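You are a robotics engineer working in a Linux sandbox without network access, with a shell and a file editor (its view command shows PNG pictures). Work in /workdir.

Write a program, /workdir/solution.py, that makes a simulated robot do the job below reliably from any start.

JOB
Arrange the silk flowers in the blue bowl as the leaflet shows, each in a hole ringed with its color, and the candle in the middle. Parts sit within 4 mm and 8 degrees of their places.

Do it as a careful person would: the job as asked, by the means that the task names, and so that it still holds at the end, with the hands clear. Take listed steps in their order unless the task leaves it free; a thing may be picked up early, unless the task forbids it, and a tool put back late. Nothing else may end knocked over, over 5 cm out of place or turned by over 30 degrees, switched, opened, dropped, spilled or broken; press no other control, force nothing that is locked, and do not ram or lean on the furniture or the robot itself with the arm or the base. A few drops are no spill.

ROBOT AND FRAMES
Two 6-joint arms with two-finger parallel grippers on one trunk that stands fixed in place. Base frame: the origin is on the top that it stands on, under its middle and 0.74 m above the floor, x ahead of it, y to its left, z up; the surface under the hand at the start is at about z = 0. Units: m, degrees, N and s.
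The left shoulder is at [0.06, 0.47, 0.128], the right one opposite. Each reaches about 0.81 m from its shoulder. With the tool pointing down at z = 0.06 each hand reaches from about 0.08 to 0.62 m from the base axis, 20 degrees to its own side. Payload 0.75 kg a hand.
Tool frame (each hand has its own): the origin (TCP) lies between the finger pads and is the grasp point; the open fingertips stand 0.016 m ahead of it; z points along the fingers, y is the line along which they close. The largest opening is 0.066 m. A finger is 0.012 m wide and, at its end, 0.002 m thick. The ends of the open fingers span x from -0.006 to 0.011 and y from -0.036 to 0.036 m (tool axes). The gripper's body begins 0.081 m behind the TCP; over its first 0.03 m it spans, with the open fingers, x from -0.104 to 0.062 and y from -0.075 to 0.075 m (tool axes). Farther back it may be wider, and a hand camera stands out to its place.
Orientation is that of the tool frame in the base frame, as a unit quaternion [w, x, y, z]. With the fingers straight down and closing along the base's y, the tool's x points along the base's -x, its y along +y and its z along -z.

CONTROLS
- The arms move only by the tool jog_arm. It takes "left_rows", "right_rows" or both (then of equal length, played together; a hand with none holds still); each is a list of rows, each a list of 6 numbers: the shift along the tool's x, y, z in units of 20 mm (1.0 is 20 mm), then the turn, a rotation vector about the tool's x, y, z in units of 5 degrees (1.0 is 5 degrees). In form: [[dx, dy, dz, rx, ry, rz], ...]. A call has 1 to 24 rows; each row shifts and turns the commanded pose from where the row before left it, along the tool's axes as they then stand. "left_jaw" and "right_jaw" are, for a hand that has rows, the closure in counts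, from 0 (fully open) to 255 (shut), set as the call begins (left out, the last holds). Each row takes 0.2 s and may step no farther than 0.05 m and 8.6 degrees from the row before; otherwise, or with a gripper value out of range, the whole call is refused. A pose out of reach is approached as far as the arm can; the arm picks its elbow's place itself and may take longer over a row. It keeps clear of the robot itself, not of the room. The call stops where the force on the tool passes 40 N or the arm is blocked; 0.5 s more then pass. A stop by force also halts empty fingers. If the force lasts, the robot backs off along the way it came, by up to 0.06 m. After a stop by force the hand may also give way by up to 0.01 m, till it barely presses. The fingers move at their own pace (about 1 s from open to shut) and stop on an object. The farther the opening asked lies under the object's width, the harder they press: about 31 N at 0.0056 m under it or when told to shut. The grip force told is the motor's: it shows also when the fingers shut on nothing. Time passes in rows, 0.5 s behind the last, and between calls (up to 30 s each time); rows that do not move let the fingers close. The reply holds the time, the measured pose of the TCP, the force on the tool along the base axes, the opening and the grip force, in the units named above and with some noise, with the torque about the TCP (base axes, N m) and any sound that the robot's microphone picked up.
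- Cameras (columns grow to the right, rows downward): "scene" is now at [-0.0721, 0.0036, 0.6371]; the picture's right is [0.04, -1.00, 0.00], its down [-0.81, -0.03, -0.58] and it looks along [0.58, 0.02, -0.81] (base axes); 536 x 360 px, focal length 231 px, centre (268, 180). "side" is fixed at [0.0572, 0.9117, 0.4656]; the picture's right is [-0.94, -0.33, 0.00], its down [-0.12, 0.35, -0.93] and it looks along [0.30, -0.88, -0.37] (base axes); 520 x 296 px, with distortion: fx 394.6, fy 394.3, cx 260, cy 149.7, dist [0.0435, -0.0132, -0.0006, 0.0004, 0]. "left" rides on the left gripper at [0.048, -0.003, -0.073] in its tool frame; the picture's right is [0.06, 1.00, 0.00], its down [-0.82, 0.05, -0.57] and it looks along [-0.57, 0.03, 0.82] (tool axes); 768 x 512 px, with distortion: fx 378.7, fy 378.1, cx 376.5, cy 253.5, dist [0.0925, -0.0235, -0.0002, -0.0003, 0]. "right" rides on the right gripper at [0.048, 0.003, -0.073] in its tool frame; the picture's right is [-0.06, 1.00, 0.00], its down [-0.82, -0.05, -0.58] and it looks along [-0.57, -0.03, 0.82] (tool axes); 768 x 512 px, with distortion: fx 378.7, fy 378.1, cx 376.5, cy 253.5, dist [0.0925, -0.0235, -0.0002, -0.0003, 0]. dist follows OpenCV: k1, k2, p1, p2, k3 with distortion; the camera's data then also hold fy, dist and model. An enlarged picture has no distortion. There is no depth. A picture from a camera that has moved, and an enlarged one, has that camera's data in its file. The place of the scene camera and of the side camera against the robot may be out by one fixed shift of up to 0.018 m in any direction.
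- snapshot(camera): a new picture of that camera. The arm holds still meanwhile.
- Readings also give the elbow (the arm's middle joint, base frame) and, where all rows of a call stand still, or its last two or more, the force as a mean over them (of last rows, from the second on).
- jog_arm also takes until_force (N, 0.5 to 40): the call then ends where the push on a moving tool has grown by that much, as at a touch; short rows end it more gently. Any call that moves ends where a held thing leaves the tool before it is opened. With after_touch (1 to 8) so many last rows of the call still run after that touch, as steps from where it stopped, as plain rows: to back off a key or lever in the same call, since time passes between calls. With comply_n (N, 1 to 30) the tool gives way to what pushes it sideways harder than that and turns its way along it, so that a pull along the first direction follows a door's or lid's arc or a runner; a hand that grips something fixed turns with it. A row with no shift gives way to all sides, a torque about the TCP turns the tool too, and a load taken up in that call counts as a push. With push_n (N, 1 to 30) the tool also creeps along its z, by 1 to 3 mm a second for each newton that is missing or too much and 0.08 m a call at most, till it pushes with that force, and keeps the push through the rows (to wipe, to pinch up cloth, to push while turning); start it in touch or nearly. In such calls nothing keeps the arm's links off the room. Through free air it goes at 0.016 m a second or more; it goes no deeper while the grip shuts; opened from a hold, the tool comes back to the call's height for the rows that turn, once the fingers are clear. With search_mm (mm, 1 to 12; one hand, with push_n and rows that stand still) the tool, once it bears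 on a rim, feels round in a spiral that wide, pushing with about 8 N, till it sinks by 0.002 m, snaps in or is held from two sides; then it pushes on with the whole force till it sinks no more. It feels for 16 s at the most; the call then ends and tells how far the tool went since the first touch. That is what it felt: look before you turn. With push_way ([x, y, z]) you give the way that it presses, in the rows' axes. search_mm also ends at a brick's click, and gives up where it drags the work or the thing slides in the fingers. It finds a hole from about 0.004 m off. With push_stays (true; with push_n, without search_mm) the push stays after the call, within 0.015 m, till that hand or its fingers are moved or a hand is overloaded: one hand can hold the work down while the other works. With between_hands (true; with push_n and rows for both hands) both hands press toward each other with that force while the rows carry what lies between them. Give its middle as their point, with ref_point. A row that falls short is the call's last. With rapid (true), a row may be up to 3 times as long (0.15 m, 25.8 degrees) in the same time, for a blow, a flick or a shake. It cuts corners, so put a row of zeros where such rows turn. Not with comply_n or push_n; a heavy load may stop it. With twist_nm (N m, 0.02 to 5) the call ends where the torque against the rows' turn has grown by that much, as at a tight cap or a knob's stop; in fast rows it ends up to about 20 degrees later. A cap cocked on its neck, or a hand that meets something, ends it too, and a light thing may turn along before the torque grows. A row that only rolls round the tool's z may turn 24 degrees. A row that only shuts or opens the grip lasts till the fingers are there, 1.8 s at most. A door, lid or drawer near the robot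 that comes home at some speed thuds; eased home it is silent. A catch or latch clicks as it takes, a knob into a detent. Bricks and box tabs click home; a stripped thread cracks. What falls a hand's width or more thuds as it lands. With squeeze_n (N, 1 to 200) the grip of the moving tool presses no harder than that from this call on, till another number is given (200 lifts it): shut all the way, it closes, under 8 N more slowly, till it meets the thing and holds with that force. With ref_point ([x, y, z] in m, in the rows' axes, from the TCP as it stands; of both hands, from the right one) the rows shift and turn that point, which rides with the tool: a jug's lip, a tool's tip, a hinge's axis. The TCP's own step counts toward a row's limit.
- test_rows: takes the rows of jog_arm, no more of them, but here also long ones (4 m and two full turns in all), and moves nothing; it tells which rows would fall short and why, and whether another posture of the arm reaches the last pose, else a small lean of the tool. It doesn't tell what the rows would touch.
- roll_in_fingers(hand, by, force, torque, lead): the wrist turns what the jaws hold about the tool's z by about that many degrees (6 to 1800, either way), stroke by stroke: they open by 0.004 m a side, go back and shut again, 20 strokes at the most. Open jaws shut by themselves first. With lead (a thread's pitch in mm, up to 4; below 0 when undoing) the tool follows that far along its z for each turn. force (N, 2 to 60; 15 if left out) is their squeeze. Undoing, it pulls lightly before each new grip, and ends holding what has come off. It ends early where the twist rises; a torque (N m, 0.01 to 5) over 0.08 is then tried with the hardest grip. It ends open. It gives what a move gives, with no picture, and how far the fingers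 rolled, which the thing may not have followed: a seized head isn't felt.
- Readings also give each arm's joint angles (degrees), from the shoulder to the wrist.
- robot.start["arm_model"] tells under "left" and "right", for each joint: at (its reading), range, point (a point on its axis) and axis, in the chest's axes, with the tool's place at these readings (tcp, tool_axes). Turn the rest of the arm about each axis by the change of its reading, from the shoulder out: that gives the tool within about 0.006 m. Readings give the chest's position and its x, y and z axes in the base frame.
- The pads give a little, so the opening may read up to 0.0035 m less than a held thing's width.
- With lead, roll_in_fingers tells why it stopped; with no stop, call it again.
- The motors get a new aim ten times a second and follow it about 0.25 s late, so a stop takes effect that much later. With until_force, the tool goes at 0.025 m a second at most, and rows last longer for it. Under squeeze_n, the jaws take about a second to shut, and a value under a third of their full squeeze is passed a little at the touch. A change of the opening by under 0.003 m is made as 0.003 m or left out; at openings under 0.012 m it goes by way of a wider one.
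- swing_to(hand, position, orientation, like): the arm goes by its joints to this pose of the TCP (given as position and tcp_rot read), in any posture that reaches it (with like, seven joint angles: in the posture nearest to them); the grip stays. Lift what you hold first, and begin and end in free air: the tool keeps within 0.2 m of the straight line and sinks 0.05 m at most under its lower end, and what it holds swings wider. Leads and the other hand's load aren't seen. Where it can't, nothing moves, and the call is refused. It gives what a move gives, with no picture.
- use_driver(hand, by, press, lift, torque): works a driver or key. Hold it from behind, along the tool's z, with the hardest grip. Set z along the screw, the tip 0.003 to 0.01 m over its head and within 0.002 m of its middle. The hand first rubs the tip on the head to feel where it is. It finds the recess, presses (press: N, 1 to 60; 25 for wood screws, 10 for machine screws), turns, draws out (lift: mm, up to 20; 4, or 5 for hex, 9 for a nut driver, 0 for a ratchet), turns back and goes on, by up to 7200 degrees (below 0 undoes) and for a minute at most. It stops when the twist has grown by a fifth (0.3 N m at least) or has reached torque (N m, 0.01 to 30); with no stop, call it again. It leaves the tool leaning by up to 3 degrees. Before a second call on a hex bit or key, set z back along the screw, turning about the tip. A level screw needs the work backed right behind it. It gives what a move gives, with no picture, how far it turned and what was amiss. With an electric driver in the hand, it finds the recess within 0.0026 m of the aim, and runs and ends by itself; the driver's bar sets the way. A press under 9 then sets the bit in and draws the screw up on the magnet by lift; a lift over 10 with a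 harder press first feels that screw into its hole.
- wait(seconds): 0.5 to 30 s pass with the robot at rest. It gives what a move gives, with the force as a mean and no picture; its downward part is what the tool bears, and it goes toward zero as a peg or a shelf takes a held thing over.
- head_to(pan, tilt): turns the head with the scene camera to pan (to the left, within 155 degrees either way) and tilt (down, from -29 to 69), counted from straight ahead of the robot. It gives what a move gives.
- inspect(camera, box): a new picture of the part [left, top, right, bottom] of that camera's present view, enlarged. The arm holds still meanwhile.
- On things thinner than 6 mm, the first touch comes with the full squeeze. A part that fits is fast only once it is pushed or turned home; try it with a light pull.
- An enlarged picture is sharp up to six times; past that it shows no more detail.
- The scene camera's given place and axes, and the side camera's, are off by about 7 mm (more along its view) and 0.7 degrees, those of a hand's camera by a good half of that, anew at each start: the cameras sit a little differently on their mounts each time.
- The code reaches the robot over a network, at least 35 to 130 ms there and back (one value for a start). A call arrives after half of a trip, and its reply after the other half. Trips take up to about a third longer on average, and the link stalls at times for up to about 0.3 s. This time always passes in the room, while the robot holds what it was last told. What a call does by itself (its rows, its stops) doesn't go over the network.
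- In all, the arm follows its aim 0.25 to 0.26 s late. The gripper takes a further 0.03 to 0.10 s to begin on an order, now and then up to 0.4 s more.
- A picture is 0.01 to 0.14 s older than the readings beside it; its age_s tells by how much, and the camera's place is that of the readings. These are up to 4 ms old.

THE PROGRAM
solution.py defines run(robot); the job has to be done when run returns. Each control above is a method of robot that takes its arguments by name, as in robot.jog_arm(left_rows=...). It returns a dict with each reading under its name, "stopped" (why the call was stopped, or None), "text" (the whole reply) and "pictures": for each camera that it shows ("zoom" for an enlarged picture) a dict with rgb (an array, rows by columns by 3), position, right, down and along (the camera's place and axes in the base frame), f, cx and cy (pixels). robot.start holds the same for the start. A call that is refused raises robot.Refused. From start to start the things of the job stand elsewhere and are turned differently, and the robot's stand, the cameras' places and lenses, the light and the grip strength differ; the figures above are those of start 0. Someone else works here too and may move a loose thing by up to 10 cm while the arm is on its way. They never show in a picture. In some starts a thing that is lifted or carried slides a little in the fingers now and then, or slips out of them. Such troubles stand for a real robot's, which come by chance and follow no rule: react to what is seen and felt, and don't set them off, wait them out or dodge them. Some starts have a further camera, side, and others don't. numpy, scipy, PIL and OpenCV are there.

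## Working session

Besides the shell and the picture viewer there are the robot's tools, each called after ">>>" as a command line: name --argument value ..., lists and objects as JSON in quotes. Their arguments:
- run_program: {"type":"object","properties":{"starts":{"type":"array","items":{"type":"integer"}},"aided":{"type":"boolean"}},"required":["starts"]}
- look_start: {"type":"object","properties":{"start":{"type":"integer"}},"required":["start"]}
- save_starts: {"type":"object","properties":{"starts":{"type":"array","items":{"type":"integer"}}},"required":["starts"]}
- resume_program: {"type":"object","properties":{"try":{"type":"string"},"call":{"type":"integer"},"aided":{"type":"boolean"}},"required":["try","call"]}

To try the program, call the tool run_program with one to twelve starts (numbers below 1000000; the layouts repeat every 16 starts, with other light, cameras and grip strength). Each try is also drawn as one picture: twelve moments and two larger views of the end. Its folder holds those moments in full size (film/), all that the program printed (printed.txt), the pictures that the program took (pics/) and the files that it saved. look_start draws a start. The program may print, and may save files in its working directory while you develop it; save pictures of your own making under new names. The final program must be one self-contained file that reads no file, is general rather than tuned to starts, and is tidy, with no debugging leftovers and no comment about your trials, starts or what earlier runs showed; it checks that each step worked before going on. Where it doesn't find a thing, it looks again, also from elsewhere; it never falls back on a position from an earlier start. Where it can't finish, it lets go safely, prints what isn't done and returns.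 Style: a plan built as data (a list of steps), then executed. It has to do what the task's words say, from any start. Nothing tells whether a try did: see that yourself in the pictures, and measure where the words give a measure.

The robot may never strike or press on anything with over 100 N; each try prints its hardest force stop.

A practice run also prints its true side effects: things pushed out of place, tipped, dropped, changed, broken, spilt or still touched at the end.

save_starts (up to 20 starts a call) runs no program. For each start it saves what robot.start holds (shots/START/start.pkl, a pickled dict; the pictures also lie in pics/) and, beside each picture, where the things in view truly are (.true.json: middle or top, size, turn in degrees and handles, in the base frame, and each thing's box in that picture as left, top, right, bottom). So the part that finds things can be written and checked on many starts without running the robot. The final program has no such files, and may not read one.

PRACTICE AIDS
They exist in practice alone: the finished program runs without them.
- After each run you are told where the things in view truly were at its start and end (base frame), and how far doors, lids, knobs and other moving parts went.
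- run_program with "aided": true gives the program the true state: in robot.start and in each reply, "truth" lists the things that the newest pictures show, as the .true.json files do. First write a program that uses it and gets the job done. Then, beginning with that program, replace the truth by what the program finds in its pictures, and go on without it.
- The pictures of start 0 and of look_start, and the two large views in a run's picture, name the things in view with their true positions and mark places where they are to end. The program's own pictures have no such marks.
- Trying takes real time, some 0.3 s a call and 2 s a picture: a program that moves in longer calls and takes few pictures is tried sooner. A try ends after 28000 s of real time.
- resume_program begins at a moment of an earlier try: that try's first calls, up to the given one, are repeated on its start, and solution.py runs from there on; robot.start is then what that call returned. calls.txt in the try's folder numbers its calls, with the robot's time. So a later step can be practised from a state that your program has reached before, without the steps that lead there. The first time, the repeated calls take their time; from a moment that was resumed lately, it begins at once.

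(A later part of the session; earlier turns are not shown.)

>>> run_program --starts '[160,176,192,159,161,162,163,164]'

```text
start 160: the program ran to its end; ended at 1326 s after 697 calls; force stops 0; side effects: none; picture: runs/047_start160/film.png
truly, at the start (base frame, m): footed bowl middle [0.421, 0.144, 0.036], turned -83.0 degrees; flower frog middle [0.254, 0.382, 0.027], turned -116.0 degrees; white silk chrysanthemum middle [0.331, -0.287, 0.016], turned -130.0 degrees; red silk rose middle [0.256, -0.058, 0.013], turned -177.0 degrees; white silk chrysanthemum middle [0.519, 0.317, 0.016], turned -89.0 degrees; red silk rose middle [0.125, 0.104, 0.013], turned -104.0 degrees; white silk chrysanthemum middle [0.424, 0.289, 0.016], turned -112.0 degrees; red silk rose middle [0.504, -0.25, 0.013], turned 39.0 degrees; yellow silk tulip middle [0.521, -0.104, 0.011], turned -178.0 degrees; yellow silk tulip middle [0.418, -0.296, 0.011], turned 93.0 degrees; yellow silk tulip middle [0.234, -0.248, 0.011], turned -156.0 degrees; taper candle middle [0.434, 0.517, 0.102], turned -83.0 degrees; stem holder middle [0.31, -0.13, 0.018], turned -90.0 degrees; stem holder middle [0.42, -0.13, 0.018], turned -90.0 degrees; stem holder middle [0.442, 0.45, 0.018], turned -83.0 degrees; centerpiece leaflet middle [0.673, 0.18, 0.133], turned -87.0 degrees
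truly, at the end (base frame, m): footed bowl middle [0.421, 0.144, 0.036], turned -83.0 degrees; flower frog middle [0.422, 0.144, 0.074], turned -15.0 degrees; white silk chrysanthemum middle [0.38, 0.101, 0.105], turned 122.0 degrees; red silk rose middle [0.365, 0.158, 0.106], turned -56.0 degrees; white silk chrysanthemum middle [0.48, 0.129, 0.105], turned -85.0 degrees; red silk rose middle [0.464, 0.186, 0.106], turned -151.0 degrees; white silk chrysanthemum middle [0.406, 0.202, 0.105], turned 57.0 degrees; red silk rose middle [0.44, 0.085, 0.105], turned -26.0 degrees; yellow silk tulip middle [0.391, 0.174, 0.138], turned 82.0 degrees; yellow silk tulip middle [0.411, 0.102, 0.138], turned 175.0 degrees; yellow silk tulip middle [0.463, 0.157, 0.138], turned -24.0 degrees; taper candle middle [0.422, 0.144, 0.172], turned 175.0 degrees; stem holder middle [0.442, 0.45, 0.018], turned -83.0 degrees
calibrate on the frog: the frog did not stay in sight at one place
set red rose 2: something keeps the fingers from the red rose
The centerpiece is done.

start 176: the program ran to its end; ended at 1561 s after 853 calls; force stops 0; side effects: none; picture: runs/047_start176/film.png
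truly, at the start (base frame, m): footed bowl middle [0.421, 0.144, 0.036], turned -83.0 degrees; flower frog middle [0.254, 0.382, 0.027], turned -116.0 degrees; white silk chrysanthemum middle [0.331, -0.287, 0.016], turned -130.0 degrees; red silk rose middle [0.256, -0.058, 0.013], turned -177.0 degrees; white silk chrysanthemum middle [0.519, 0.317, 0.016], turned -89.0 degrees; red silk rose middle [0.125, 0.104, 0.013], turned -104.0 degrees; white silk chrysanthemum middle [0.424, 0.289, 0.016], turned -112.0 degrees; red silk rose middle [0.504, -0.25, 0.013], turned 39.0 degrees; yellow silk tulip middle [0.521, -0.104, 0.011], turned -178.0 degrees; yellow silk tulip middle [0.418, -0.296, 0.011], turned 93.0 degrees; yellow silk tulip middle [0.234, -0.248, 0.011], turned -156.0 degrees; taper candle middle [0.434, 0.517, 0.102], turned -83.0 degrees; stem holder middle [0.31, -0.13, 0.018], turned -90.0 degrees; stem holder middle [0.42, -0.13, 0.018], turned -90.0 degrees; centerpiece leaflet middle [0.673, 0.18, 0.133], turned -87.0 degrees; stem holder middle [0.442, 0.45, 0.018], turned -83.0 degrees
truly, at the end (base frame, m): footed bowl middle [0.422, 0.14, 0.036], turned -87.0 degrees; flower frog middle [0.423, 0.141, 0.074], turned -26.0 degrees; white silk chrysanthemum middle [0.372, 0.108, 0.105], turned 37.0 degrees; red silk rose middle [0.471, 0.175, 0.106], turned -143.0 degrees; white silk chrysanthemum middle [0.477, 0.114, 0.105], turned -103.0 degrees; red silk rose middle [0.369, 0.166, 0.106], turned -74.0 degrees; white silk chrysanthemum middle [0.418, 0.201, 0.105], turned -9.0 degrees; red silk rose middle [0.428, 0.082, 0.106], turned 47.0 degrees; yellow silk tulip middle [0.4, 0.177, 0.138], turned 56.0 degrees; yellow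 silk tulip middle [0.406, 0.101, 0.138], turned 178.0 degrees; yellow silk tulip middle [0.465, 0.146, 0.138], turned 0.0 degrees; taper candle middle [0.422, 0.14, 0.172], turned 129.0 degrees; stem holder middle [0.441, 0.45, 0.018], turned -82.0 degrees
set red rose 1: the left arm was stopped on its way (stopped in row 13 (left hand): the held thing left the tool; the commanded pose is now the measured one)
set red rose 2: the fingers did not close on the red rose
set red rose 3: no hand can get at a red rose
The centerpiece is done.

start 192: the program ran to its end; ended at 1445 s after 839 calls; force stops 0; side effects: none; picture: runs/047_start192/film.png
truly, at the start (base frame, m): footed bowl middle [0.421, 0.144, 0.036], turned -83.0 degrees; flower frog middle [0.254, 0.382, 0.027], turned -116.0 degrees; white silk chrysanthemum middle [0.331, -0.287, 0.016], turned -130.0 degrees; red silk rose middle [0.256, -0.058, 0.013], turned -177.0 degrees; white silk chrysanthemum middle [0.519, 0.317, 0.016], turned -89.0 degrees; red silk rose middle [0.125, 0.104, 0.013], turned -104.0 degrees; white silk chrysanthemum middle [0.424, 0.289, 0.016], turned -112.0 degrees; red silk rose middle [0.504, -0.25, 0.013], turned 39.0 degrees; yellow silk tulip middle [0.521, -0.104, 0.011], turned -178.0 degrees; yellow silk tulip middle [0.418, -0.296, 0.011], turned 93.0 degrees; yellow silk tulip middle [0.234, -0.248, 0.011], turned -156.0 degrees; taper candle middle [0.434, 0.517, 0.102], turned -83.0 degrees; stem holder middle [0.31, -0.13, 0.018], turned -90.0 degrees; stem holder middle [0.42, -0.13, 0.018], turned -90.0 degrees; centerpiece leaflet middle [0.673, 0.18, 0.133], turned -87.0 degrees; stem holder middle [0.442, 0.45, 0.018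], turned -83.0 degrees
truly, at the end (base frame, m): footed bowl middle [0.422, 0.145, 0.036], turned -84.0 degrees; flower frog middle [0.422, 0.144, 0.074], turned 104.0 degrees; white silk chrysanthemum middle [0.379, 0.102, 0.105], turned 41.0 degrees; red silk rose middle [0.365, 0.16, 0.106], turned -51.0 degrees; white silk chrysanthemum middle [0.48, 0.127, 0.105], turned -93.0 degrees; red silk rose middle [0.465, 0.184, 0.106], turned -148.0 degrees; white silk chrysanthemum middle [0.407, 0.202, 0.105], turned 19.0 degrees; red silk rose middle [0.438, 0.086, 0.106], turned 21.0 degrees; yellow silk tulip middle [0.392, 0.174, 0.138], turned 73.0 degrees; yellow silk tulip middle [0.41, 0.102, 0.138], turned 178.0 degrees; yellow silk tulip middle [0.463, 0.156, 0.138], turned -21.0 degrees; taper candle middle [0.423, 0.144, 0.172], turned 171.0 degrees
put the frog into the bowl: the frog does not come to rest in the bowl
put the frog into the bowl: the frog does not come to rest in the bowl
set red rose 2: something keeps the fingers from the red rose
The centerpiece is done.

start 159: the program ran to its end; ended at 1096 s after 583 calls; force stops 0; side effects: none; picture: runs/047_start159/film.png
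truly, at the start (base frame, m): footed bowl middle [0.238, 0.202, 0.036], turned 5.0 degrees; flower frog middle [0.058, 0.249, 0.027], turned -23.0 degrees; white silk chrysanthemum middle [0.107, -0.103, 0.016], turned 90.0 degrees; red silk rose middle [0.409, 0.194, 0.013], turned 51.0 degrees; white silk chrysanthemum middle [0.228, 0.503, 0.016], turned 117.0 degrees; red silk rose middle [0.385, 0.009, 0.013], turned 14.0 degrees; white silk chrysanthemum middle [0.392, 0.5, 0.016], turned 90.0 degrees; red silk rose middle [0.334, 0.109, 0.014], turned -71.0 degrees; yellow silk tulip middle [0.44, -0.109, 0.011], turned 21.0 degrees; yellow silk tulip middle [0.439, -0.27, 0.011], turned 83.0 degrees; yellow silk tulip middle [0.37, -0.214, 0.011], turned 2.0 degrees; taper candle middle [0.326, 0.504, 0.102], turned -89.0 degrees; stem holder middle [0.327, 0.436, 0.018], turned -89.0 degrees; stem holder middle [0.32, -0.13, 0.018], turned -90.0 degrees; stem holder middle [0.199, -0.132, 0.018], turned -97.0 degrees
truly, at the end (base frame, m): footed bowl middle [0.238, 0.202, 0.036], turned 5.0 degrees; flower frog middle [0.239, 0.201, 0.074], turned 0.0 degrees; white silk chrysanthemum middle [0.208, 0.149, 0.105], turned 123.0 degrees; red silk rose middle [0.268, 0.149, 0.106], turned 167.0 degrees; white silk chrysanthemum middle [0.299, 0.201, 0.105], turned -161.0 degrees; red silk rose middle [0.179, 0.199, 0.106], turned -48.0 degrees; white silk chrysanthemum middle [0.208, 0.253, 0.105], turned -163.0 degrees; red silk rose middle [0.269, 0.255, 0.105], turned 50.0 degrees; yellow silk tulip middle [0.239, 0.158, 0.138], turned 142.0 degrees; yellow silk tulip middle [0.201, 0.22, 0.138], turned 159.0 degrees; yellow silk tulip middle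 [0.276, 0.223, 0.138], turned -74.0 degrees; taper candle middle [0.238, 0.2, 0.172], turned 95.0 degrees; stem holder middle [0.326, 0.436, 0.018], turned -89.0 degrees
The centerpiece is done.

start 161: the program ran to its end; ended at 1172 s after 634 calls; force stops 0; side effects: none; picture: runs/047_start161/film.png
truly, at the start (base frame, m): footed bowl middle [0.237, 0.162, 0.036], turned -18.0 degrees; flower frog middle [0.449, 0.133, 0.027], turned -56.0 degrees; white silk chrysanthemum middle [0.262, -0.283, 0.016], turned 180.0 degrees; red silk rose middle [0.114, -0.081, 0.013], turned -22.0 degrees; white silk chrysanthemum middle [0.326, 0.429, 0.016], turned 54.0 degrees; red silk rose middle [0.472, -0.041, 0.013], turned 45.0 degrees; white silk chrysanthemum middle [0.476, 0.279, 0.016], turned -108.0 degrees; red silk rose middle [0.51, -0.19, 0.013], turned -164.0 degrees; yellow silk tulip middle [0.158, 0.023, 0.011], turned -52.0 degrees; yellow silk tulip middle [0.14, -0.177, 0.011], turned -2.0 degrees; yellow silk tulip middle [0.294, -0.358, 0.01], turned -134.0 degrees; taper candle middle [0.418, 0.442, 0.102], turned -89.0 degrees; stem holder middle [0.232, -0.117, 0.018], turned -100.0 degrees; stem holder middle [0.407, -0.214, 0.018], turned -84.0 degrees; stem holder middle [0.418, 0.374, 0.018], turned -89.0 degrees; centerpiece leaflet middle [0.664, 0.026, 0.133], turned -91.0 degrees
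truly, at the end (base frame, m): footed bowl middle [0.237, 0.162, 0.036], turned -18.0 degrees; flower frog middle [0.238, 0.163, 0.074], turned 135.0 degrees; white silk chrysanthemum middle [0.195, 0.205, 0.105], turned 119.0 degrees; red silk rose middle [0.251, 0.221, 0.106], turned -154.0 degrees; white silk chrysanthemum middle [0.296, 0.179, 0.105], turned -99.0 degrees; red silk rose middle [0.18, 0.146, 0.106], turned -78.0 degrees; white silk chrysanthemum middle [0.222, 0.104, 0.105], turned -153.0 degrees; red silk rose middle [0.282, 0.122, 0.106], turned 59.0 degrees; yellow silk tulip middle [0.268, 0.194, 0.138], turned 6.0 degrees; yellow silk tulip middle [0.25, 0.122, 0.138], turned -167.0 degrees; yellow silk tulip middle [0.197, 0.174, 0.138], turned -9.0 degrees; taper candle middle [0.238, 0.163, 0.172], turned 149.0 degrees
put the frog into the bowl: the left arm was stopped on its way (stopped in row 7 (left hand): the held thing left the tool; the commanded pose is now the measured one)
set white chrysanthemum 2: something keeps the fingers from the white chrysanthemum
The centerpiece is done.

start 162: the program ran to its end; ended at 1226 s after 668 calls; force stops 0; side effects: none; picture: runs/047_start162/film.png
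truly, at the start (base frame, m): footed bowl middle [0.348, 0.023, 0.036], turned -9.0 degrees; flower frog middle [0.269, 0.21, 0.027], turned -96.0 degrees; white silk chrysanthemum middle [0.217, -0.339, 0.016], turned -138.0 degrees; red silk rose middle [0.188, -0.124, 0.017], turned -156.0 degrees; white silk chrysanthemum middle [0.516, 0.356, 0.016], turned -97.0 degrees; red silk rose middle [0.303, -0.433, 0.013], turned 136.0 degrees; white silk chrysanthemum middle [0.305, 0.371, 0.016], turned -55.0 degrees; red silk rose middle [0.528, -0.397, 0.013], turned 101.0 degrees; yellow silk tulip middle [0.197, -0.076, 0.011], turned 126.0 degrees; yellow silk tulip middle [0.601, -0.258, 0.01], turned -153.0 degrees; yellow silk tulip middle [0.574, -0.299, 0.011], turned 24.0 degrees; taper candle middle [0.432, 0.398, 0.102], turned -94.0 degrees; stem holder middle [0.29, -0.255, 0.018], turned -85.0 degrees; stem holder middle [0.42, -0.23, 0.018], turned -90.0 degrees; stem holder middle [0.428, 0.33, 0.018], turned -94.0 degrees; centerpiece leaflet middle [0.67, 0.074, 0.133], turned -93.0 degrees
truly, at the end (base frame, m): footed bowl middle [0.348, 0.023, 0.036], turned -9.0 degrees; flower frog middle [0.35, 0.022, 0.074], turned -121.0 degrees; white silk chrysanthemum middle [0.321, 0.075, 0.105], turned 15.0 degrees; red silk rose middle [0.379, -0.029, 0.106], turned 71.0 degrees; white silk chrysanthemum middle [0.318, -0.029, 0.105], turned -104.0 degrees; red silk rose middle [0.379, 0.074, 0.106], turned -169.0 degrees; white silk chrysanthemum middle [0.41, 0.021, 0.105], turned -78.0 degrees; red silk rose middle [0.291, 0.023, 0.106], turned -11.0 degrees; yellow silk tulip middle [0.349, -0.021, 0.138], turned -170.0 degrees; yellow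 silk tulip middle [0.313, 0.045, 0.138], turned -79.0 degrees; yellow silk tulip middle [0.386, 0.042, 0.138], turned 119.0 degrees; taper candle middle [0.349, 0.022, 0.172], turned 94.0 degrees
The centerpiece is done.

start 163: the program ran to its end; ended at 1003 s after 561 calls; force stops 0; side effects: none; picture: runs/047_start163/film.png
truly, at the start (base frame, m): footed bowl middle [0.244, 0.087, 0.036], turned 112.0 degrees; flower frog middle [0.238, 0.28, 0.027], turned -79.0 degrees; white silk chrysanthemum middle [0.294, -0.368, 0.016], turned -8.0 degrees; red silk rose middle [0.13, -0.06, 0.013], turned -88.0 degrees; white silk chrysanthemum middle [0.198, 0.373, 0.016], turned 76.0 degrees; red silk rose middle [0.188, -0.327, 0.013], turned 89.0 degrees; white silk chrysanthemum middle [0.438, 0.275, 0.016], turned 40.0 degrees; red silk rose middle [0.157, -0.159, 0.013], turned 7.0 degrees; yellow silk tulip middle [0.457, 0.194, 0.011], turned 146.0 degrees; yellow silk tulip middle [0.352, -0.348, 0.011], turned 21.0 degrees; yellow silk tulip middle [0.462, -0.241, 0.011], turned -173.0 degrees; taper candle middle [0.371, 0.5, 0.102], turned -88.0 degrees; stem holder middle [0.26, -0.18, 0.018], turned -90.0 degrees; stem holder middle [0.37, -0.18, 0.018], turned -90.0 degrees; centerpiece leaflet middle [0.624, 0.142, 0.133], turned -88.0 degrees; stem holder middle [0.373, 0.432, 0.018], turned -88.0 degrees
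truly, at the end (base frame, m): footed bowl middle [0.244, 0.087, 0.036], turned 112.0 degrees; flower frog middle [0.245, 0.086, 0.074], turned -90.0 degrees; white silk chrysanthemum middle [0.192, 0.116, 0.105], turned 74.0 degrees; red silk rose middle [0.244, 0.146, 0.106], turned -174.0 degrees; white silk chrysanthemum middle [0.245, 0.025, 0.105], turned -165.0 degrees; red silk rose middle [0.298, 0.058, 0.105], turned 51.0 degrees; white silk chrysanthemum middle [0.297, 0.116, 0.105], turned -46.0 degrees; red silk rose middle [0.192, 0.057, 0.106], turned 88.0 degrees; yellow silk tulip middle [0.268, 0.051, 0.138], turned -30.0 degrees; yellow silk tulip middle [0.202, 0.086, 0.138], turned 93.0 degrees; yellow silk tulip middle [0.267, 0.122, 0.138], turned -169.0 degrees; taper candle middle [0.244, 0.086, 0.172], turned 45.0 degrees; stem holder middle [0.373, 0.432, 0.018], turned -87.0 degrees
The centerpiece is done.

start 164: the program ran to its end; ended at 1127 s after 600 calls; force stops 0; side effects: none; picture: runs/047_start164/film.png
truly, at the start (base frame, m): footed bowl middle [0.295, 0.124, 0.036], turned -171.0 degrees; flower frog middle [0.285, 0.331, 0.027], turned 140.0 degrees; white silk chrysanthemum middle [0.175, -0.316, 0.016], turned -53.0 degrees; red silk rose middle [0.378, -0.094, 0.013], turned -58.0 degrees; white silk chrysanthemum middle [0.344, 0.484, 0.016], turned -110.0 degrees; red silk rose middle [0.404, -0.467, 0.013], turned 69.0 degrees; white silk chrysanthemum middle [0.491, 0.325, 0.016], turned -49.0 degrees; red silk rose middle [0.554, -0.262, 0.013], turned 121.0 degrees; yellow silk tulip middle [0.481, 0.022, 0.011], turned -161.0 degrees; yellow silk tulip middle [0.466, -0.402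, 0.011], turned 113.0 degrees; yellow silk tulip middle [0.176, -0.232, 0.011], turned 23.0 degrees; taper candle middle [0.414, 0.441, 0.102], turned -86.0 degrees; stem holder middle [0.261, -0.217, 0.018], turned -85.0 degrees; stem holder middle [0.385, -0.274, 0.018], turned -82.0 degrees; stem holder middle [0.419, 0.373, 0.018], turned -86.0 degrees; centerpiece leaflet middle [0.676, 0.043, 0.133], turned -92.0 degrees
truly, at the end (base frame, m): footed bowl middle [0.294, 0.124, 0.036], turned -171.0 degrees; flower frog middle [0.294, 0.124, 0.074], turned -102.0 degrees; white silk chrysanthemum middle [0.281, 0.065, 0.105], turned 126.0 degrees; red silk rose middle [0.307, 0.182, 0.106], turned -90.0 degrees; white silk chrysanthemum middle [0.249, 0.165, 0.105], turned -25.0 degrees; red silk rose middle [0.339, 0.085, 0.106], turned 61.0 degrees; white silk chrysanthemum middle [0.351, 0.142, 0.105], turned -114.0 degrees; red silk rose middle [0.237, 0.107, 0.106], turned 34.0 degrees; yellow silk tulip middle [0.322, 0.156, 0.138], turned -47.0 degrees; yellow silk tulip middle [0.307, 0.083, 0.138], turned -156.0 degrees; yellow silk tulip middle [0.252, 0.133, 0.138], turned 129.0 degrees; taper candle middle [0.294, 0.124, 0.172], turned -103.0 degrees; stem holder middle [0.419, 0.373, 0.018], turned -86.0 degrees
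The centerpiece is done.
```

```bash
cd /workdir/runs; echo == 160; sed -n 1,40p 047_start160/dev.txt | cut -c1-420 | grep -v "path\|survey"; echo == 192; grep -n "" 047_start192/dev.txt | sed -n 1,175p | grep -v "path\|survey" | cut -c1-230
```

```text
== 160
[0|0|0s] STEP look over the table 0
[2|2|3s]    bearings left [-0.2  0.2 -2.2]
[5|5|8s]    bearings right [ 0.4  0.4 -3.7]
[8|8|13s]   bowl [0.4435 0.136 ] 0.8536174969795421
[9|10|13s]   frog [0.2645 0.3668 0.03  ] [0.2717 0.3741 0.0301] [-0.0019 -0.0003  1.    ] 8
[9|10|13s]   leaflet [0.6021 0.1655] 0.9516805013020834 holders [array([ 0.3254, -0.1384]), array([ 0.4365, -0.1401]), array([0.464 , 0.4452])]
[15|22|13s] STEP calibrate on the frog 0
[47|55|93s]   calibrated [('s', 8, np.float64(0.04)), ('l', 9, np.float64(0.12)), ('l', 5, np.float64(0.09)), ('l', 8, np.float64(0.09)), ('l', 7, np.float64(0.09)), ('l', 8, np.float64(0.13))] [0.2536 0.3772 0.03  ] [[-1.0, 0.1, 0.5, 4.4, -0.5, -3.0], [-0.0, -0.0, -0.0, 0.0, -0.0, -0.0]] [[1.4, -0.2, -0.1], [0.0, 0.0, 0.0]]
[47|55|93s] SETBACK Setback('the frog did not stay in sight at one place') 
[47|55|93s] STEP calibrate on the frog 1
[49|57|94s]   bowl [0.4246 0.1392] 0.8541901295001689
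[50|59|94s]   frog [0.2466 0.3698 0.03  ] [0.2536 0.3772 0.03  ] [-0.0002 -0.0001  1.    ] 8
[50|59|94s]   leaflet [0.5802 0.1692] 0.9708674504206731 holders [array([ 0.3081, -0.1352]), array([ 0.4174, -0.1354]), array([0.4434, 0.4468])]
== 192
1:[0|0|0s] STEP look over the table 0
2:[2|2|3s]    bearings left [ 0.6 -0.2 -3. ]
3:[5|5|8s]    bearings right [ 0.3  0.4 -3.9]
4:[8|8|12s]   bowl [0.4312 0.161 ] 0.7848057380089393
5:[9|10|12s]   frog [0.2397 0.3931 0.03  ] [0.2486 0.3999 0.0392] [-0.0008 -0.0021  1.    ] 8
6:[9|10|12s]   leaflet [0.5879 0.1853] 0.7893440050956531 holders [array([ 0.4275, -0.123 ]), array([ 0.3163, -0.1186]), array([0.446, 0.483])]
17:[15|22|12s] STEP calibrate on the frog 0
32:[47|55|83s]   calibrated [('s', 8, np.float64(0.07)), ('l', 8, np.float64(0.25)), ('l', 7, np.float64(0.12)), ('l', 5, np.float64(0.22)), ('l', 7, np.float64(0.15)), ('l', 8, np.float64(0.13)), ('l', 7, np.float64(0.17)), ('r',
33:[48|57|83s]   track 8 [-0.0184 -0.0293  0.0209] -0.001 6
34:[50|59|84s]   bowl [0.4296 0.1454] 0.8261582790276942
35:[51|61|84s]   track 8 [-0.0057 -0.0388  0.0224] -0.001 6
36:[51|61|84s]   leaflet [0.5834 0.1755] 0.9399114755483774 holders [array([ 0.3197, -0.1335]), array([ 0.4289, -0.1327]), array([0.4392, 0.4518])]
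47:[57|73|84s] STEP put the frog into the bowl 0
48:[57|73|84s]   frog plan [11.1  9.5  9.4 10.2 10.4 10.3 10.9 11.2] 18.72358637555763 left [ 0.  0. -1.] 105.00000000000001
51:[61|77|96s]   recess [0.4226 0.1427 0.067 ] 0.99735034
53:[64|80|103s]   frog by hand 8 [ 2.2 -0.4 -0.7] 0.8
54:[65|81|106s]    approach [-1.3  0.1 -2.6] [ 0.3   0.43  0.2  -0.22 -0.11  0.68] lag [-0.3  -0.43 -0.2   0.22  0.11 -0.68] way [ 1.2  2.4  2.8  2.  -5.2 -1.8] 0.9
55:[66|82|107s]    approach [-0.1  0.  -0.2] [ 0.1   0.19 -0.12 -0.11  0.2   0.09] lag [-0.38 -0.57 -0.12  0.3  -0.03 -0.74] way [ 1.2  2.4  2.8  2.  -5.2 -1.8] 0.7000000000000001
56:[67|83|108s]    approach [-0.1 -0.7  0.2] [-0.09  0.2  -0.22  0.34  0.28 -0.7 ] lag [-0.33 -0.67 -0.01  0.13 -0.17 -0.39] way [ 1.2  2.4  2.8  2.  -5.2 -1.8] 1.2999999999999998
57:[68|84|110s]    advance -16 [ 0.  -0.5 -1. ] [ 0.  -0.2  1.3] [ 0.1 -0.2 -0.1  0.   0.2 -0.2] -0.4
58:[69|85|111s]    advance -6 [ 0.8 -0.2  0.4] [0.6 0.2 2.1] [ 0.1 -0.1  0.2 -0.1 -0.1  0.1] 0.4
59:[70|86|112s]    advance 0 [0.5 0.  0.7] [ 0.8  0.3 -0.3] [ 0.1  0.   0.2 -0.2 -0.2  0.2] -2.0
60:[70|86|112s]   at grasp [0.3 0.4 0.7] [ 0.8  0.3 -0.3]
61:[71|87|114s]   grip 0.0272 0.0274
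63:[74|91|122s]   bowl under frog 8.007325172424316 9.1
64:[75|92|122s]   frog by hand 6 [-0.3  1.3 -0.1] 2.3
65:[76|93|125s]    approach [ 1.2  2.4 -9.8] [-0.42  1.1   0.08  0.29  0.16 -0.11] lag [-0.04 -1.62 -0.23 -0.01 -0.32 -0.34] way [ 1.2  1.8  5.5  2.  -6.1 -1.8] 1.7999999999999998
66:[77|94|126s]    approach [-0.5 -0.3 -6.8] [ 0.1   0.76  0.06 -0.07 -0.   -0.09] lag [-0.11 -2.15 -0.28  0.04 -0.32 -0.27] way [ 1.2  1.8  5.5  2.  -6.1 -1.8] 1.2999999999999998
67:[78|95|127s]    approach [ 0.2  0.5 -1.8] [-0.07  0.11  0.16  0.05 -0.13 -0.25] lag [-0.07 -2.21 -0.35  0.02 -0.25 -0.15] way [ 1.2  1.8  5.5  2.  -6.1 -1.8] 1.5999999999999996
68:[79|96|127s]   frog by hand 6 [-0.1 -0.2 -0.2] 0.2
69:[80|97|128s]    advance -30 [-0.1  0.3 -0.9] [ 4.4 -4.8 -6. ] [ 0.  -0.  -0.2  0.1  0.2 -0.2] -0.6
70:[81|98|130s]    advance -24 [-0.7  0.1 -2.2] [ 4.3 -3.9 -5.7] [ 0.1 -0.2 -0.1  0.   0.2 -0.1] -0.3
71:[82|99|131s]    advance -18 [ 0.5 -0.7 -4.5] [ 3.6 -1.4 -3. ] [-0.1 -0.5 -0.  -0.   0.2 -0.2] 2.4
72:[83|100|132s]    advance -11 [ 1.6 -4.7 -4.9] [0.2 3.  0.2] [-0.4 -1.   0.6 -0.2  0.2 -0.1] 5.6
73:[84|101|134s]    advance -4 [ 1.5 -5.2 -9.8] [-2.8  5.7  5. ] [-0.4 -1.3  0.2 -0.2  1.  -0.1] 10.4
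74:[84|101|134s]   frog down [ 0.   5.4 13.8] True [-7.8 10.5 10.4]
75:[86|103|136s]   frog by hand 4 [ 0.   0.  -0.5] 5.7
76:[87|104|139s]    approach [-0.3 -0.5 -2.2] [ 0.05 -0.31  0.93  0.07 -1.04 -0.04] lag [-0.11 -1.54 -1.15 -0.08  0.54  0.11] way [ 1.2  1.8  6.2 -2.  -6.3  1.8] 2.6999999999999993
77:[88|105|140s]    approach [-1.   1.2 -0.2] [-0.01  0.    0.06 -0.03  0.39  0.17] lag [-0.11 -1.54 -1.2  -0.06  0.26 -0.01] way [ 1.2  1.8  6.2 -2.  -6.3  1.8] 2.8
78:[89|106|141s]    approach [ 0.4 -1.1  3.3] [ 0.03 -0.06 -0.55  0.08  0.31  0.05] lag [-0.12 -1.51 -0.92 -0.1   0.11 -0.03] way [ 1.2  1.8  6.2 -2.  -6.3  1.8] 3.5
79:[90|107|141s]   frog by hand 4 [ 0.3  0.1 -0.3] 2.4
80:[91|108|142s]    advance -30 [-2.  -1.5  2.4] [-4.1  4.1 -7.5] [ 0.1 -0.2  0.8  0.1 -0.2  0.2] -3.4
81:[92|109|144s]    advance -24 [-0.6  0.2  0. ] [-2.3  3.  -6.1] [ 0.   0.2 -0.4  0.1  0.4  0.2] -2.0
82:[93|110|145s]    advance -18 [ 2.  -0.1 -2.2] [ 0.1  1.5 -1.1] [-0.2 -0.1 -0.3 -0.1  0.1  0. ] 3.0
83:[94|111|146s]    advance -11 [ 2.  -3.6 -3.5] [-2.   5.3  1.1] [-0.3 -0.3 -0.2 -0.2  0.9 -0.1] 5.2
84:[95|112|147s]    advance -4 [ 2.5 -4.6 -8.9] [-3.5  5.4 10.4] [-0.4 -0.6 -0.7 -0.3  1.7 -0.2] 14.5
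85:[95|112|147s]   frog down [ 1.1  5.3 12.9] True [-4.   6.2 14.5]
86:[97|114|150s]   frog by hand 5 [-0.4 -0.5  0.6] 6.0
87:[98|115|153s]    approach [ 0.1 -2.5  2.6] [ 0.09  0.17 -0.88  0.26  0.31 -0.25] lag [-0.19 -1.67 -0.09 -0.38 -0.38  0.02] way [ 1.2  1.8  7.2  2.  -6.7  1.8] 3.8
88:[99|116|154s]    approach [-0.  -0.  -3.1] [ 0.04 -0.07  0.72 -0.06 -0.71  0.07] lag [-0.21 -1.62 -0.59 -0.34  0.12 -0.03] way [ 1.2  1.8  7.2  2.  -6.7  1.8] 3.0
89:[100|117|155s]    approach [0.  0.5 0.5] [ 0.02 -0.35  0.51 -0.16 -0.42 -0.01] lag [-0.22 -1.45 -0.85 -0.26  0.33 -0.02] way [ 1.2  1.8  7.2  2.  -6.7  1.8] 4.0
90:[101|118|155s]   frog by hand 5 [ 0.2  0.5 -0.4] 1.4
91:[102|119|156s]    advance -30 [-1.5 -2.5  2.2] [-4.7  5.2 -6.8] [ 0.1 -0.   0.6 -0.1  0.2  0. ] -2.3
92:[103|120|157s]    advance -24 [ 0.3  0.6 -1.2] [-0.2  0.8 -5.3] [ 0.   0.2 -0.5 -0.1  0.3  0. ] -0.8
93:[104|121|159s]    advance -18 [ 1.5 -0.3 -1.4] [ 0.8  0.  -2.7] [-0.1  0.1 -0.4 -0.1  0.3 -0. ] 1.8
94:[105|122|160s]    advance -11 [ 1.8 -2.1 -5. ] [-3.1  5.1  0. ] [-0.2 -0.2 -0.6 -0.2  1.  -0.1] 4.5
95:[106|123|161s]    advance -4 [ 2.2 -3.5 -8.2] [-1.3  3.2  9.8] [-0.3 -0.3 -0.9 -0.4  1.7 -0.1] 14.3
96:[106|123|161s]   frog down [ 1.   4.2 12.2] True [-1.2  3.8 14.3]
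97:[108|125|164s]   frog by hand 4 [ 0.4 -0.8 -0.3] 7.3
98:[109|126|166s]    approach [-0.2 -1.2 -7.1] [ 0.01  0.66  0.2   0.34 -0.35  0.03] lag [-0.22 -2.2  -0.92 -0.43  0.27 -0.06] way [ 1.2 -2.4 11.2  2.  -8.5  2.3] 2.9000000000000004
99:[110|127|167s]    approach [ 0.4 -0.8  0.2] [ 0.01  0.5  -0.95  0.01  0.53 -0.24] lag [-0.22 -2.55 -0.25 -0.44 -0.1   0.1 ] way [ 1.2 -2.4 11.2  2.  -8.5  2.3] 3.3000000000000007
100:[111|128|168s]    approach [0.6 0.5 0.1] [-0.08 -0.12  0.18 -0.03 -0.19 -0.06] lag [-0.18 -2.48 -0.35 -0.43 -0.01  0.13] way [ 1.2 -2.4 11.2  2.  -8.5  2.3] 4.7
101:[112|129|168s]   frog by hand 5 [-0.   0.3  0. ] 0.3
102:[113|130|170s]    advance -30 [-0.5  0.9 -3.3] [ 5.7 -5.7 -5.8] [ 0.1 -0.2 -0.3  0.1  0.1  0. ] -1.6
103:[114|131|171s]    advance -24 [-0.2  0.  -1.3] [ 7.1 -6.7 -4.7] [ 0.1 -0.5  0.7 -0.  -0.6  0.2] -0.5
104:[115|132|172s]    advance -18 [ 0.2  0.3 -6.6] [ 3.6 -3.7 -3.1] [ 0.  -0.6 -0.2 -0.1  0.2  0.1] 1.1
105:[116|133|174s]    advance -11 [  2.1   0.8 -10.2] [ 7.7 -6.5  3.6] [-0.1 -1.  -0.3 -0.3 -0.1 -0.2] 7.8
106:[116|133|174s]   frog down [ 2.6 -0.4 21. ] True [1.9 0.7 7.8]
107:[117|134|176s] SETBACK Setback('the frog does not come to rest in the bowl') 
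108:[117|134|176s] STEP put the frog into the bowl 1
110:[122|139|191s]    advance -90 [-0.6 -0.8 -5. ] [ 0.2  0.4 -5.4] [ 0.2 -0.6 -0.3 -0.2  0.7  0.2] -0.8
111:[123|140|193s]    advance -70 [-0.6  0.  -1.8] [ 0.5  0.2 -5.3] [ 0.2 -0.3 -0.  -0.2  0.1  0.1] -0.7
112:[124|141|195s]    advance -55 [-0.5 -0.1 -1.9] [ 0.1  0.2 -5.2] [ 0.2 -0.4  0.1 -0.2  0.  -0. ] -0.6
113:[125|142|197s]    advance -40 [-0.7  0.2 -0.7] [ 0.3 -0.4 -6. ] [ 0.2 -0.  -0.1 -0.2  0.2  0.2] -1.4
114:[126|143|198s]    advance -30 [-0.9 -0.7 -0.7] [ 0.9 -1.  -4.6] [ 0.2 -0.3  0.2 -0.2  0.1  0.1] 0.0
115:[127|144|200s]    advance -24 [-0.3  0.1  0.3] [ 0.6 -0.7 -4.2] [ 0.1  0.   0.1 -0.1 -0.1  0.1] 0.4
116:[128|145|201s]    advance -18 [-0.1  0.6 -0. ] [-0.5 -0.8 -4.5] [ 0.1  0.1 -0.1 -0.1  0.   0.1] 0.1
117:[129|146|202s]    advance -11 [-0.4 -0.1 -0.7] [ 1.3 -0.5 -2.8] [ 0.1 -0.2  0.1 -0.  -0.   0. ] 1.8
118:[130|147|204s]    advance -4 [ 1.  -0.1 -0.7] [ 0.7  0.8 -1.9] [ 0.  -0.1  0.  -0.4 -0.   0.2] 2.7
119:[131|148|205s]    advance 2 [ 2.2 -0.4 -2.1] [-0.5  0.4  4.2] [-0.5 -0.3 -0.1  0.3  0.2 -0.5] 8.8
120:[132|149|206s]    advance 7 [ 2.1 -0.4 -7. ] [-2.1  4.  16.8] [-0.5 -0.9 -0.5  0.3  1.1 -0.4] 21.4
122:[138|155|218s]   bowl [0.4295 0.1452] 0.8211367558210323
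123:[139|157|218s]   frog [0.2601 0.2033 0.03  ] [0.2652 0.2075 0.0318] [0.0036 0.0045 1.    ] 8
124:[139|157|218s]   leaflet [0.5835 0.1756] 0.9421422909467648 holders [array([ 0.3197, -0.1333]), array([ 0.429 , -0.1326]), array([0.4396, 0.4519])]
135:[145|169|218s]   frog plan [11.1  9.5  9.4 10.2 10.4 10.3 10.9 11.2] 18.725712058922383 left [ 0.  0. -1.] 105.00000000000001
138:[149|173|232s]   recess [0.4233 0.1434 0.0675] 0.98625153
140:[152|176|237s]   frog by hand 7 [ 1.1  1.3 -3.2] 0.5
141:[153|177|239s]    approach [-3.4 -0.4 -3.1] [ 0.64  0.44  0.12 -0.25  0.21  0.82] lag [-0.64 -0.44 -0.12  0.25 -0.21 -0.82] way [ 1.2  2.   2.3  2.  -4.2 -1.8] 1.3
142:[154|178|240s]    approach [ 1.1  1.4 -0.9] [-0.26  0.17 -0.01 -0.08  0.1   0.13] lag [-0.46 -0.56 -0.11  0.31 -0.28 -0.91] way [ 1.2  2.   2.3  2.  -4.2 -1.8] -0.30000000000000004
143:[155|179|242s]    approach [-0.2 -0.1  0.6] [-0.03  0.07 -0.23  0.15  0.4  -0.29] lag [-0.44 -0.6   0.    0.24 -0.48 -0.77] way [ 1.2  2.   2.3  2.  -4.2 -1.8] 0.6000000000000001
144:[156|180|243s]    advance -16 [ 0.   0.8 -1.3] [ 0.  -0.8  1.2] [ 0.  -0.  -0.3  0.2  0.4 -0.3] 0.4
145:[157|181|245s]    advance -6 [-0.7  0.4  0.3] [ 0.7 -0.1  1.5] [-0.1  0.   0.   0.4  0.1 -0.5] 0.7
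146:[158|182|246s]    advance 0 [-0.4  0.5 -0.5] [0.9 0.3 1.5] [ 0.  -0.2  0.2  0.1 -0.2 -0.2] 0.7
147:[158|182|246s]   at grasp [ 0.4  0.5 -0.5] [0.9 0.3 1.5]
148:[159|183|248s]   grip 0.0274 0.0274
150:[163|188|260s]   bowl under frog 8.004535675048828 9.1
151:[164|189|260s]   frog by hand 4 [-0.9  0.5 -0.1] 2.2
152:[165|190|263s]    approach [  0.6   2.4 -10.2] [-0.15  0.83  0.61 -0.25 -0.32  0.16] lag [-0.29 -1.33 -0.56  0.15 -0.33 -0.47] way [ 1.2  1.8  5.6  2.  -6.2 -1.8] 2.8
153:[166|191|264s]    approach [-0.7 -1.  -5.7] [ 0.17  0.79 -0.2  -0.08  0.21  0.14] lag [-0.41 -1.88 -0.43  0.2  -0.47 -0.57] way [ 1.2  1.8  5.6  2.  -6.2 -1.8] 1.5999999999999996
154:[167|192|265s]    approach [ 0.2 -0.6 -2.3] [ 0.01  0.35 -0.13  0.07  0.   -0.06] lag [-0.42 -2.06 -0.36  0.17 -0.47 -0.54] way [ 1.2  1.8  5.6  2.  -6.2 -1.8] 2.3
155:[168|193|265s]   frog by hand 4 [-0.3 -0.1 -0.2] 0.3
156:[169|194|266s]    advance -30 [-0.8  0.   2.3] [ 1.9 -2.2 -4.9] [ 0.1  0.2  0.1 -0.1  0.  -0. ] 0.3
157:[170|195|267s]    advance -24 [-1.   1.  -0.3] [ 1.7 -2.6 -5.1] [ 0.1  0.2 -0.4  0.1  0.4 -0.1] 0.1
158:[171|196|268s]    advance -18 [-1.3  0.6 -3.6] [-1.   0.4  0.2] [ 0.1 -0.  -0.6  0.2  0.8 -0.1] 5.4
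159:[172|197|270s]    advance -11 [-3.3 -2.1 -3.1] [-3.6  2.3  1.6] [ 0.1 -0.5  0.2  0.4  0.8 -0.1] 6.8
160:[173|198|271s]    advance -4 [-3.7 -2.6 -8.3] [-5.4  4.8  6.3] [ 0.1 -1.1  0.2  0.4  1.1 -0.3] 11.5
161:[173|198|271s]   frog down [-4.4  1.4 12.3] True [-8.1  6.1 11.5]
162:[175|200|274s]   frog by hand 3 [ 0.6 -0.5  3.7] 0.8
163:[176|201|276s]    approach [1.8 2.  6.7] [-0.28 -0.84  0.09 -0.11 -0.18 -0.04] lag [-0.26 -1.43 -0.3   0.27 -0.48 -0.43] way [ 1.2  1.8  5.4  2.  -6.1 -1.8] 3.6000000000000005
164:[177|202|278s]    approach [-1.1 -0.6 -0.5] [ 0.1  -0.21  0.43  0.09 -0.41  0.05] lag [-0.33 -1.28 -0.6   0.2  -0.19 -0.47] way [ 1.2  1.8  5.4  2.  -6.1 -1.8] 3.6000000000000005
165:[178|203|279s]    approach [-0.1  0.3 -0.6] [ 0.01  0.3  -0.38 -0.06  0.55  0.38] lag [-0.33 -1.43 -0.41  0.23 -0.47 -0.66] way [ 1.2  1.8  5.4  2.  -6.1 -1.8] 3.3000000000000007
166:[179|204|279s]   frog by hand 3 [-0.4  0.5  0.4] 0.7
167:[180|205|280s]    advance -30 [-0.8  1.1 -0.4] [ 1.4 -0.3 -4.9] [ 0.1  0.  -0.1  0.1 -0.  -0. ] 0.1
168:[181|206|282s]    advance -24 [-0.1  0.3  0.3] [ 0.   0.6 -4.4] [-0.   0.1 -0.1  0.1  0.  -0.3] 0.6
169:[182|207|283s]    advance -18 [-0.2 -0.3 -3.4] [-2.7  2.1  6.7] [-0.1 -0.1 -0.4  0.1  0.7 -0.3] 11.7
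170:[183|208|284s]    advance -11 [-0.8 -1.  -9.5] [-5.5  5.7 11.5] [-0.  -0.7 -0.7  0.1  1.3 -0.2] 16.5
171:[183|208|284s]   frog down [-1.1  0.7 20.5] True [-4.3  4.8 16.5]
172:[185|210|286s]   frog by hand 3 [0.3 0.  1.1] 1.4
173:[186|211|290s]    approach [ 1. -0. -1.] [-0.05  0.21 -0.16 -0.07 -0.02 -0.12] lag [-0.34 -1.69 -0.15  0.22 -0.46 -0.41] way [ 1.2  1.8  5.4  2.  -6.1 -1.8] 3.8
174:[187|212|291s]    approach [ 0.4  1.2 -0.5] [-0.07 -0.02  0.12 -0.16  0.02  0.01] lag [-0.29 -1.68 -0.23  0.33 -0.47 -0.41] way [ 1.2  1.8  5.4  2.  -6.1 -1.8] 3.0999999999999996
175:[188|213|292s]    approach [-0.4 -0.5  1.3] [ 0.12 -0.28  0.2  -0.1  -0.26  0.15] lag [-0.35 -1.54 -0.34  0.39 -0.34 -0.48] way [ 1.2  1.8  5.4  2.  -6.1 -1.8] 4.2
```

```bash
cd /workdir/runs; for d in 031_* 037_* 044_* 047_*; do s=${d##*start}; echo "$d L$((s%16)) $(grep -h ' recess' $d/dev.txt | head -1 | sed 's/.*recess//' | cut -c1-26) | $(grep -h 'frog down' $d/dev.txt | sed 's/.*frog down//; s/True.*//; s/False.*/F/' | tr -d '\n' | cut -c1-220) | $(grep -h 'frog plan' $d/dev.txt | head -1| sed 's/.*\] [0-9.]* \([lr]\)/\1/' | cut -c1-50)"; done; echo; grep "calibrated" 047_start160/dev.txt 047_start176/dev.txt 047_start192/dev.txt | sed 's/np.float64//g'
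```

```text
031_start124 L12  [ 0.2494 -0.0751  0.07  ] |  [-0.2 -1.2  0.8]  | left [-0.0449  0.2549 -0.9659] 165.0
031_start125 L13  [0.361  0.0798 0.0714] 0. |  [ 0.8 -0.5  1.2]  | left [-0. -0. -1.] 105.00000000000001
031_start126 L14  [0.3659 0.0977 0.0701] 0. |  [-0.  -1.2  1.5]  | left [-0.  0. -1.] 105.00000000000001
031_start127 L15  [0.2407 0.2033 0.0716] 0. |  [ 0.1 -0.1  0.4]  | left [-0.  0. -1.] 0.0
031_start128 L0  [0.4181 0.1366 0.0645] 0. |  [-1.1  0.8 23.6]  [ 0.7 -0.1 23.9]  [0.6 0.8 3.4]  | left [ 0. -0. -1.] 105.00000000000001
031_start129 L1  [0.2401 0.1613 0.0717] 0. |  [-5.6 -2.2 13.7]  [ 1.5 -0.1  0.4]  | left [ 0.  0. -1.] 14.999999999999998
031_start130 L2  [0.3543 0.0213 0.0711] 0. |  [ 1.4  3.6 12.1]  [ 1.4  1.9 19.1]  [ 1.4  0.1 21.2]  [ 1.9 -0.3 19.9]  [ 0.7 -0.   0.5]  | left [-0.1294 -0.2241 -0.9659] 0.0
031_start131 L3  |  | 
031_start132 L4  [0.2936 0.1222 0.0705] 0. |  [ 0.1 -0.1  0. ]  | left [ 0. -0. -1.] 14.999999999999998
031_start133 L5  [0.3802 0.1178 0.0671] 0. |  [0.6 0.9 1.8]  | left [ 0.  0. -1.] 0.0
031_start134 L6  [0.2413 0.0487 0.0719] 0. |  [-2.5  3.  11.7]  [ 0.6  0.4 12.9]  [-0.5 -0.1  6.6]  | left [-0. -0. -1.] 75.0
031_start135 L7  [0.2745 0.1129 0.0697] 0. |  [-0.1 -0.7 -0.4]  | left [-0.  0. -1.] 14.999999999999998
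037_start131 L3  [0.2483 0.0887 0.0739] 0. |  [-0.7 -0.7  1.6]  | left [ 0.  0. -1.] 29.999999999999996
037_start136 L8  [0.2317 0.1423 0.0695] 0. |  [-3.6 -2.8 12.1]  [ 0.3 -0.3 -0.1]  | left [ 0.  0. -1.] 0.0
037_start137 L9  [0.3741 0.0511 0.0694] 0. |  [0.4 0.2 0. ]  | left [ 0. -0. -1.] 90.0
037_start138 L10  [0.4184 0.0702 0.0711] 0. |  [0.8 0.3 0.8]  | left [ 0.2549  0.0449 -0.9659] 0.0
037_start139 L11  [0.4018 0.0657 0.0676] 0. |  [ 0.7 -0.7  1.1]  | left [ 0.  0. -1.] 105.00000000000001
037_start140 L12  [ 0.2476 -0.0736  0.068 ] |  [ 1.5 -1.9  0.9]  | left [-0.1983 -0.1664 -0.9659] 45.0
037_start141 L13  [0.3623 0.079  0.0692] 0. |  [-0.4 -0.6  0.4]  | left [ 0.  0. -1.] 105.00000000000001
037_start142 L14  [0.367  0.0995 0.0694] 0. |  [-0.   0.1  0.8]  | left [ 0. -0. -1.] 105.00000000000001
037_start143 L15  [0.2408 0.2043 0.0714] 0. |  [-0.3 -1.1  0.3]  | left [ 0.  0. -1.] 0.0
037_start144 L0  [0.426  0.1507 0.0643] 0. |  [ 0.2 -0.9  3. ]  | left [ 0. -0. -1.] 105.00000000000001
037_start145 L1  [0.241  0.1612 0.0698] 0. |  [ 2.2 -7.7 14.7]  [ 0.3  1.1 18.3]  [-3.3  4.1 11. ]  [-3.5  2.6 11.3]  [ 0.7 -0.4  1.7]  | left [ 0. -0. -1.] 14.999999999999998
037_start146 L2  [0.3538 0.0205 0.0693] 0. |  [ 1.9  2.8 18.5]  [-1.1  0.8 16.6]  [-0.7  0.4 17.4]  [ 3.9 -1.3  4.7]  | left [ 0.2549  0.0449 -0.9659] 0.0
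044_start144 L0  [0.4194 0.1429 0.0639] 0. |  [ 0.2 -1.5  3.2]  | left [-0. -0. -1.] 105.00000000000001
044_start147 L3  [0.2482 0.0887 0.0706] 0. |  [-0.6 -1.2 -0. ]  | left [ 0.  0. -1.] 29.999999999999996
044_start148 L4  [0.2951 0.1232 0.0701] 0. |  [ 1.1 -0.3  0.5]  | left [-0. -0. -1.] 14.999999999999998
044_start150 L6  [0.239  0.0491 0.0705] 0. |  [ 0.7 -0.3 -0.1]  | left [ 0.  0. -1.] 75.0
044_start152 L8  [0.2325 0.1416 0.0684] 0. |  [-4.   1.5 11. ]  [-2.5  2.1 12.8]  [ 0.7 -0.8  0.3]  | left [-0.  0. -1.] 0.0
044_start153 L9  [0.3738 0.051  0.0696] 0. |  [1.2 0.1 0.2]  | left [ 0.  0. -1.] 90.0
044_start154 L10  [0.4177 0.0688 0.0723] 0. |  [ 0.8 -1.7  0.3]  | left [-0.1664 -0.1983 -0.9659] 105.00000000000001
044_start157 L13  [0.3621 0.0803 0.0684] 0. |  [ 0.1 -0.   2.6]  | left [ 0.  0. -1.] 105.00000000000001
047_start159 L15  [0.2413 0.2043 0.0715] 0. |  [-0.6 -0.1 -0. ]  | left [ 0.  0. -1.] 0.0
047_start160 L0  [0.4215 0.1389 0.069 ] 0. |  [-0.2 -1.3  1.6]  | left [ 0. -0. -1.] 105.00000000000001
047_start161 L1  [0.239  0.1611 0.0695] 0. |  [ 0.1 -0.3  1.6]  | left [-0. -0. -1.] 14.999999999999998
047_start162 L2  [0.3527 0.0214 0.0697] 0. |  [ 1.1 -0.6  1.2]  | left [-0.1664 -0.1983 -0.9659] 0.0
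047_start163 L3  [0.2433 0.0873 0.0688] 0. |  [ 0.9 -0.1  1.6]  | left [-0. -0. -1.] 29.999999999999996
047_start164 L4  [0.2958 0.1216 0.0703] 0. |  [ 1.  -0.7 -0.3]  | left [ 0.  0. -1.] 135.0
047_start176 L0  [0.4232 0.1409 0.0678] 0. |  [-0.9 -1.6  2.7]  | left [ 0.  0. -1.] 105.00000000000001
047_start192 L0  [0.4226 0.1427 0.067 ] 0. |  [ 0.   5.4 13.8]  [ 1.1  5.3 12.9]  [ 1.   4.2 12.2]  [ 2.6 -0.4 21. ]  [-4.4  1.4 12.3]  [-1.1  0.7 20.5]  [-1.6 -0.4 19.4]  [-1.2 -0.9 20.3]  [-0.1 -0.5  0.9]  | left [ 0.  0. -1.] 105.00000000000001

047_start160/dev.txt:[47|55|93s]   calibrated [('s', 8, (0.04)), ('l', 9, (0.12)), ('l', 5, (0.09)), ('l', 8, (0.09)), ('l', 7, (0.09)), ('l', 8, (0.13))] [0.2536 0.3772 0.03  ] [[-1.0, 0.1, 0.5, 4.4, -0.5, -3.0], [-0.0, -0.0, -0.0, 0.0, -0.0, -0.0]] [[1.4, -0.2, -0.1], [0.0, 0.0, 0.0]]
047_start160/dev.txt:[86|102|164s]   calibrated [('s', 8, (0.05)), ('l', 8, (0.08)), ('l', 8, (0.09)), ('l', 7, (0.06)), ('l', 6, (0.1)), ('l', 8, (0.14)), ('l', 9, (0.12))] [0.254  0.3771 0.03  ] [[-1.1, 0.4, 0.1, 4.4, -0.2, -3.2], [-0.0, 0.0, 0.0, 0.0, -0.0, -0.0]] [[1.4, -0.2, -0.3], [0.0, 0.0, 0.0]]
047_start160/dev.txt:[156|182|293s]   calibrated [('s', 8, (0.04)), ('l', 8, (0.13)), ('l', 7, (0.14)), ('l', 7, (0.14)), ('l', 8, (0.14)), ('l', 8, (0.13)), ('r', 4, (0.1)), ('r', 7, (0.09)), ('r', 7, (0.06))] [0.4278 0.1461 0.0769] [[-1.7, 0.2, 0.3, 4.4, -0.3, -3.0], [0.2, -0.3, 0.6, 1.3, -4.9, 2.1]] [[3.0, 2.9, 0.0], [-2.8, -3.3, 2.1]]
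047_start176/dev.txt:[45|53|81s]   calibrated [('s', 8, (0.06)), ('l', 8, (0.11)), ('l', 8, (0.16)), ('l', 7, (0.12)), ('l', 8, (0.14)), ('l', 7, (0.14)), ('l', 9, (0.15))] [0.2536 0.3784 0.03  ] [[-1.4, 0.4, 0.2, 4.4, -0.3, -3.5], [-0.0, -0.0, -0.0, -0.0, 0.0, 0.0]] [[0.6, -0.1, 0.5], [0.0, 0.0, 0.0]]
047_start176/dev.txt:[117|135|227s]   calibrated [('s', 8, (0.04)), ('l', 7, (0.25)), ('l', 7, (0.2)), ('l', 7, (0.09)), ('l', 7, (0.28)), ('l', 8, (0.18)), ('r', 5, (0.08)), ('r', 7, (0.07)), ('r', 8, (0.05)), ('r', 7, (0.1))] [0.4267 0.1459 0.0769] [[-1.9, 0.3, 0.2, 4.4, -0.3, -3.3], [0.3, -0.6, 0.6, 1.4, -4.5, 1.7]] [[1.8, 1.4, 0.8], [-1.8, -1.8, 0.2]]
047_start192/dev.txt:[47|55|83s]   calibrated [('s', 8, (0.07)), ('l', 8, (0.25)), ('l', 7, (0.12)), ('l', 5, (0.22)), ('l', 7, (0.15)), ('l', 8, (0.13)), ('l', 7, (0.17)), ('r', 4, (0.06)), ('r', 7, (0.11))] [0.2543 0.3805 0.03  ] [[-1.5, 0.9, -0.1, 4.4, -0.1, -2.3], [0.7, -0.8, 1.3, 1.0, -4.4, 2.4]] [[0.9, 1.4, -0.2], [-2.1, -0.4, 0.1]]
047_start192/dev.txt:[293|327|477s]   calibrated [('s', 8, (0.05)), ('l', 8, (0.17)), ('l', 7, (0.18)), ('l', 7, (0.25)), ('l', 8, (0.29)), ('l', 8, (0.25)), ('r', 5, (0.14)), ('r', 7, (0.14)), ('r', 7, (0.21)), ('r', 7, (0.31)), ('r', 7, (0.16))] [0.4283 0.1472 0.077 ] [[-1.9, 0.8, 0.0, 4.4, -0.3, -2.7], [0.3, -0.1, 0.2, 1.2, -4.7, 2.4]] [[1.0, 3.5, 0.6], [-2.6, -2.6, 2.4]]
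```

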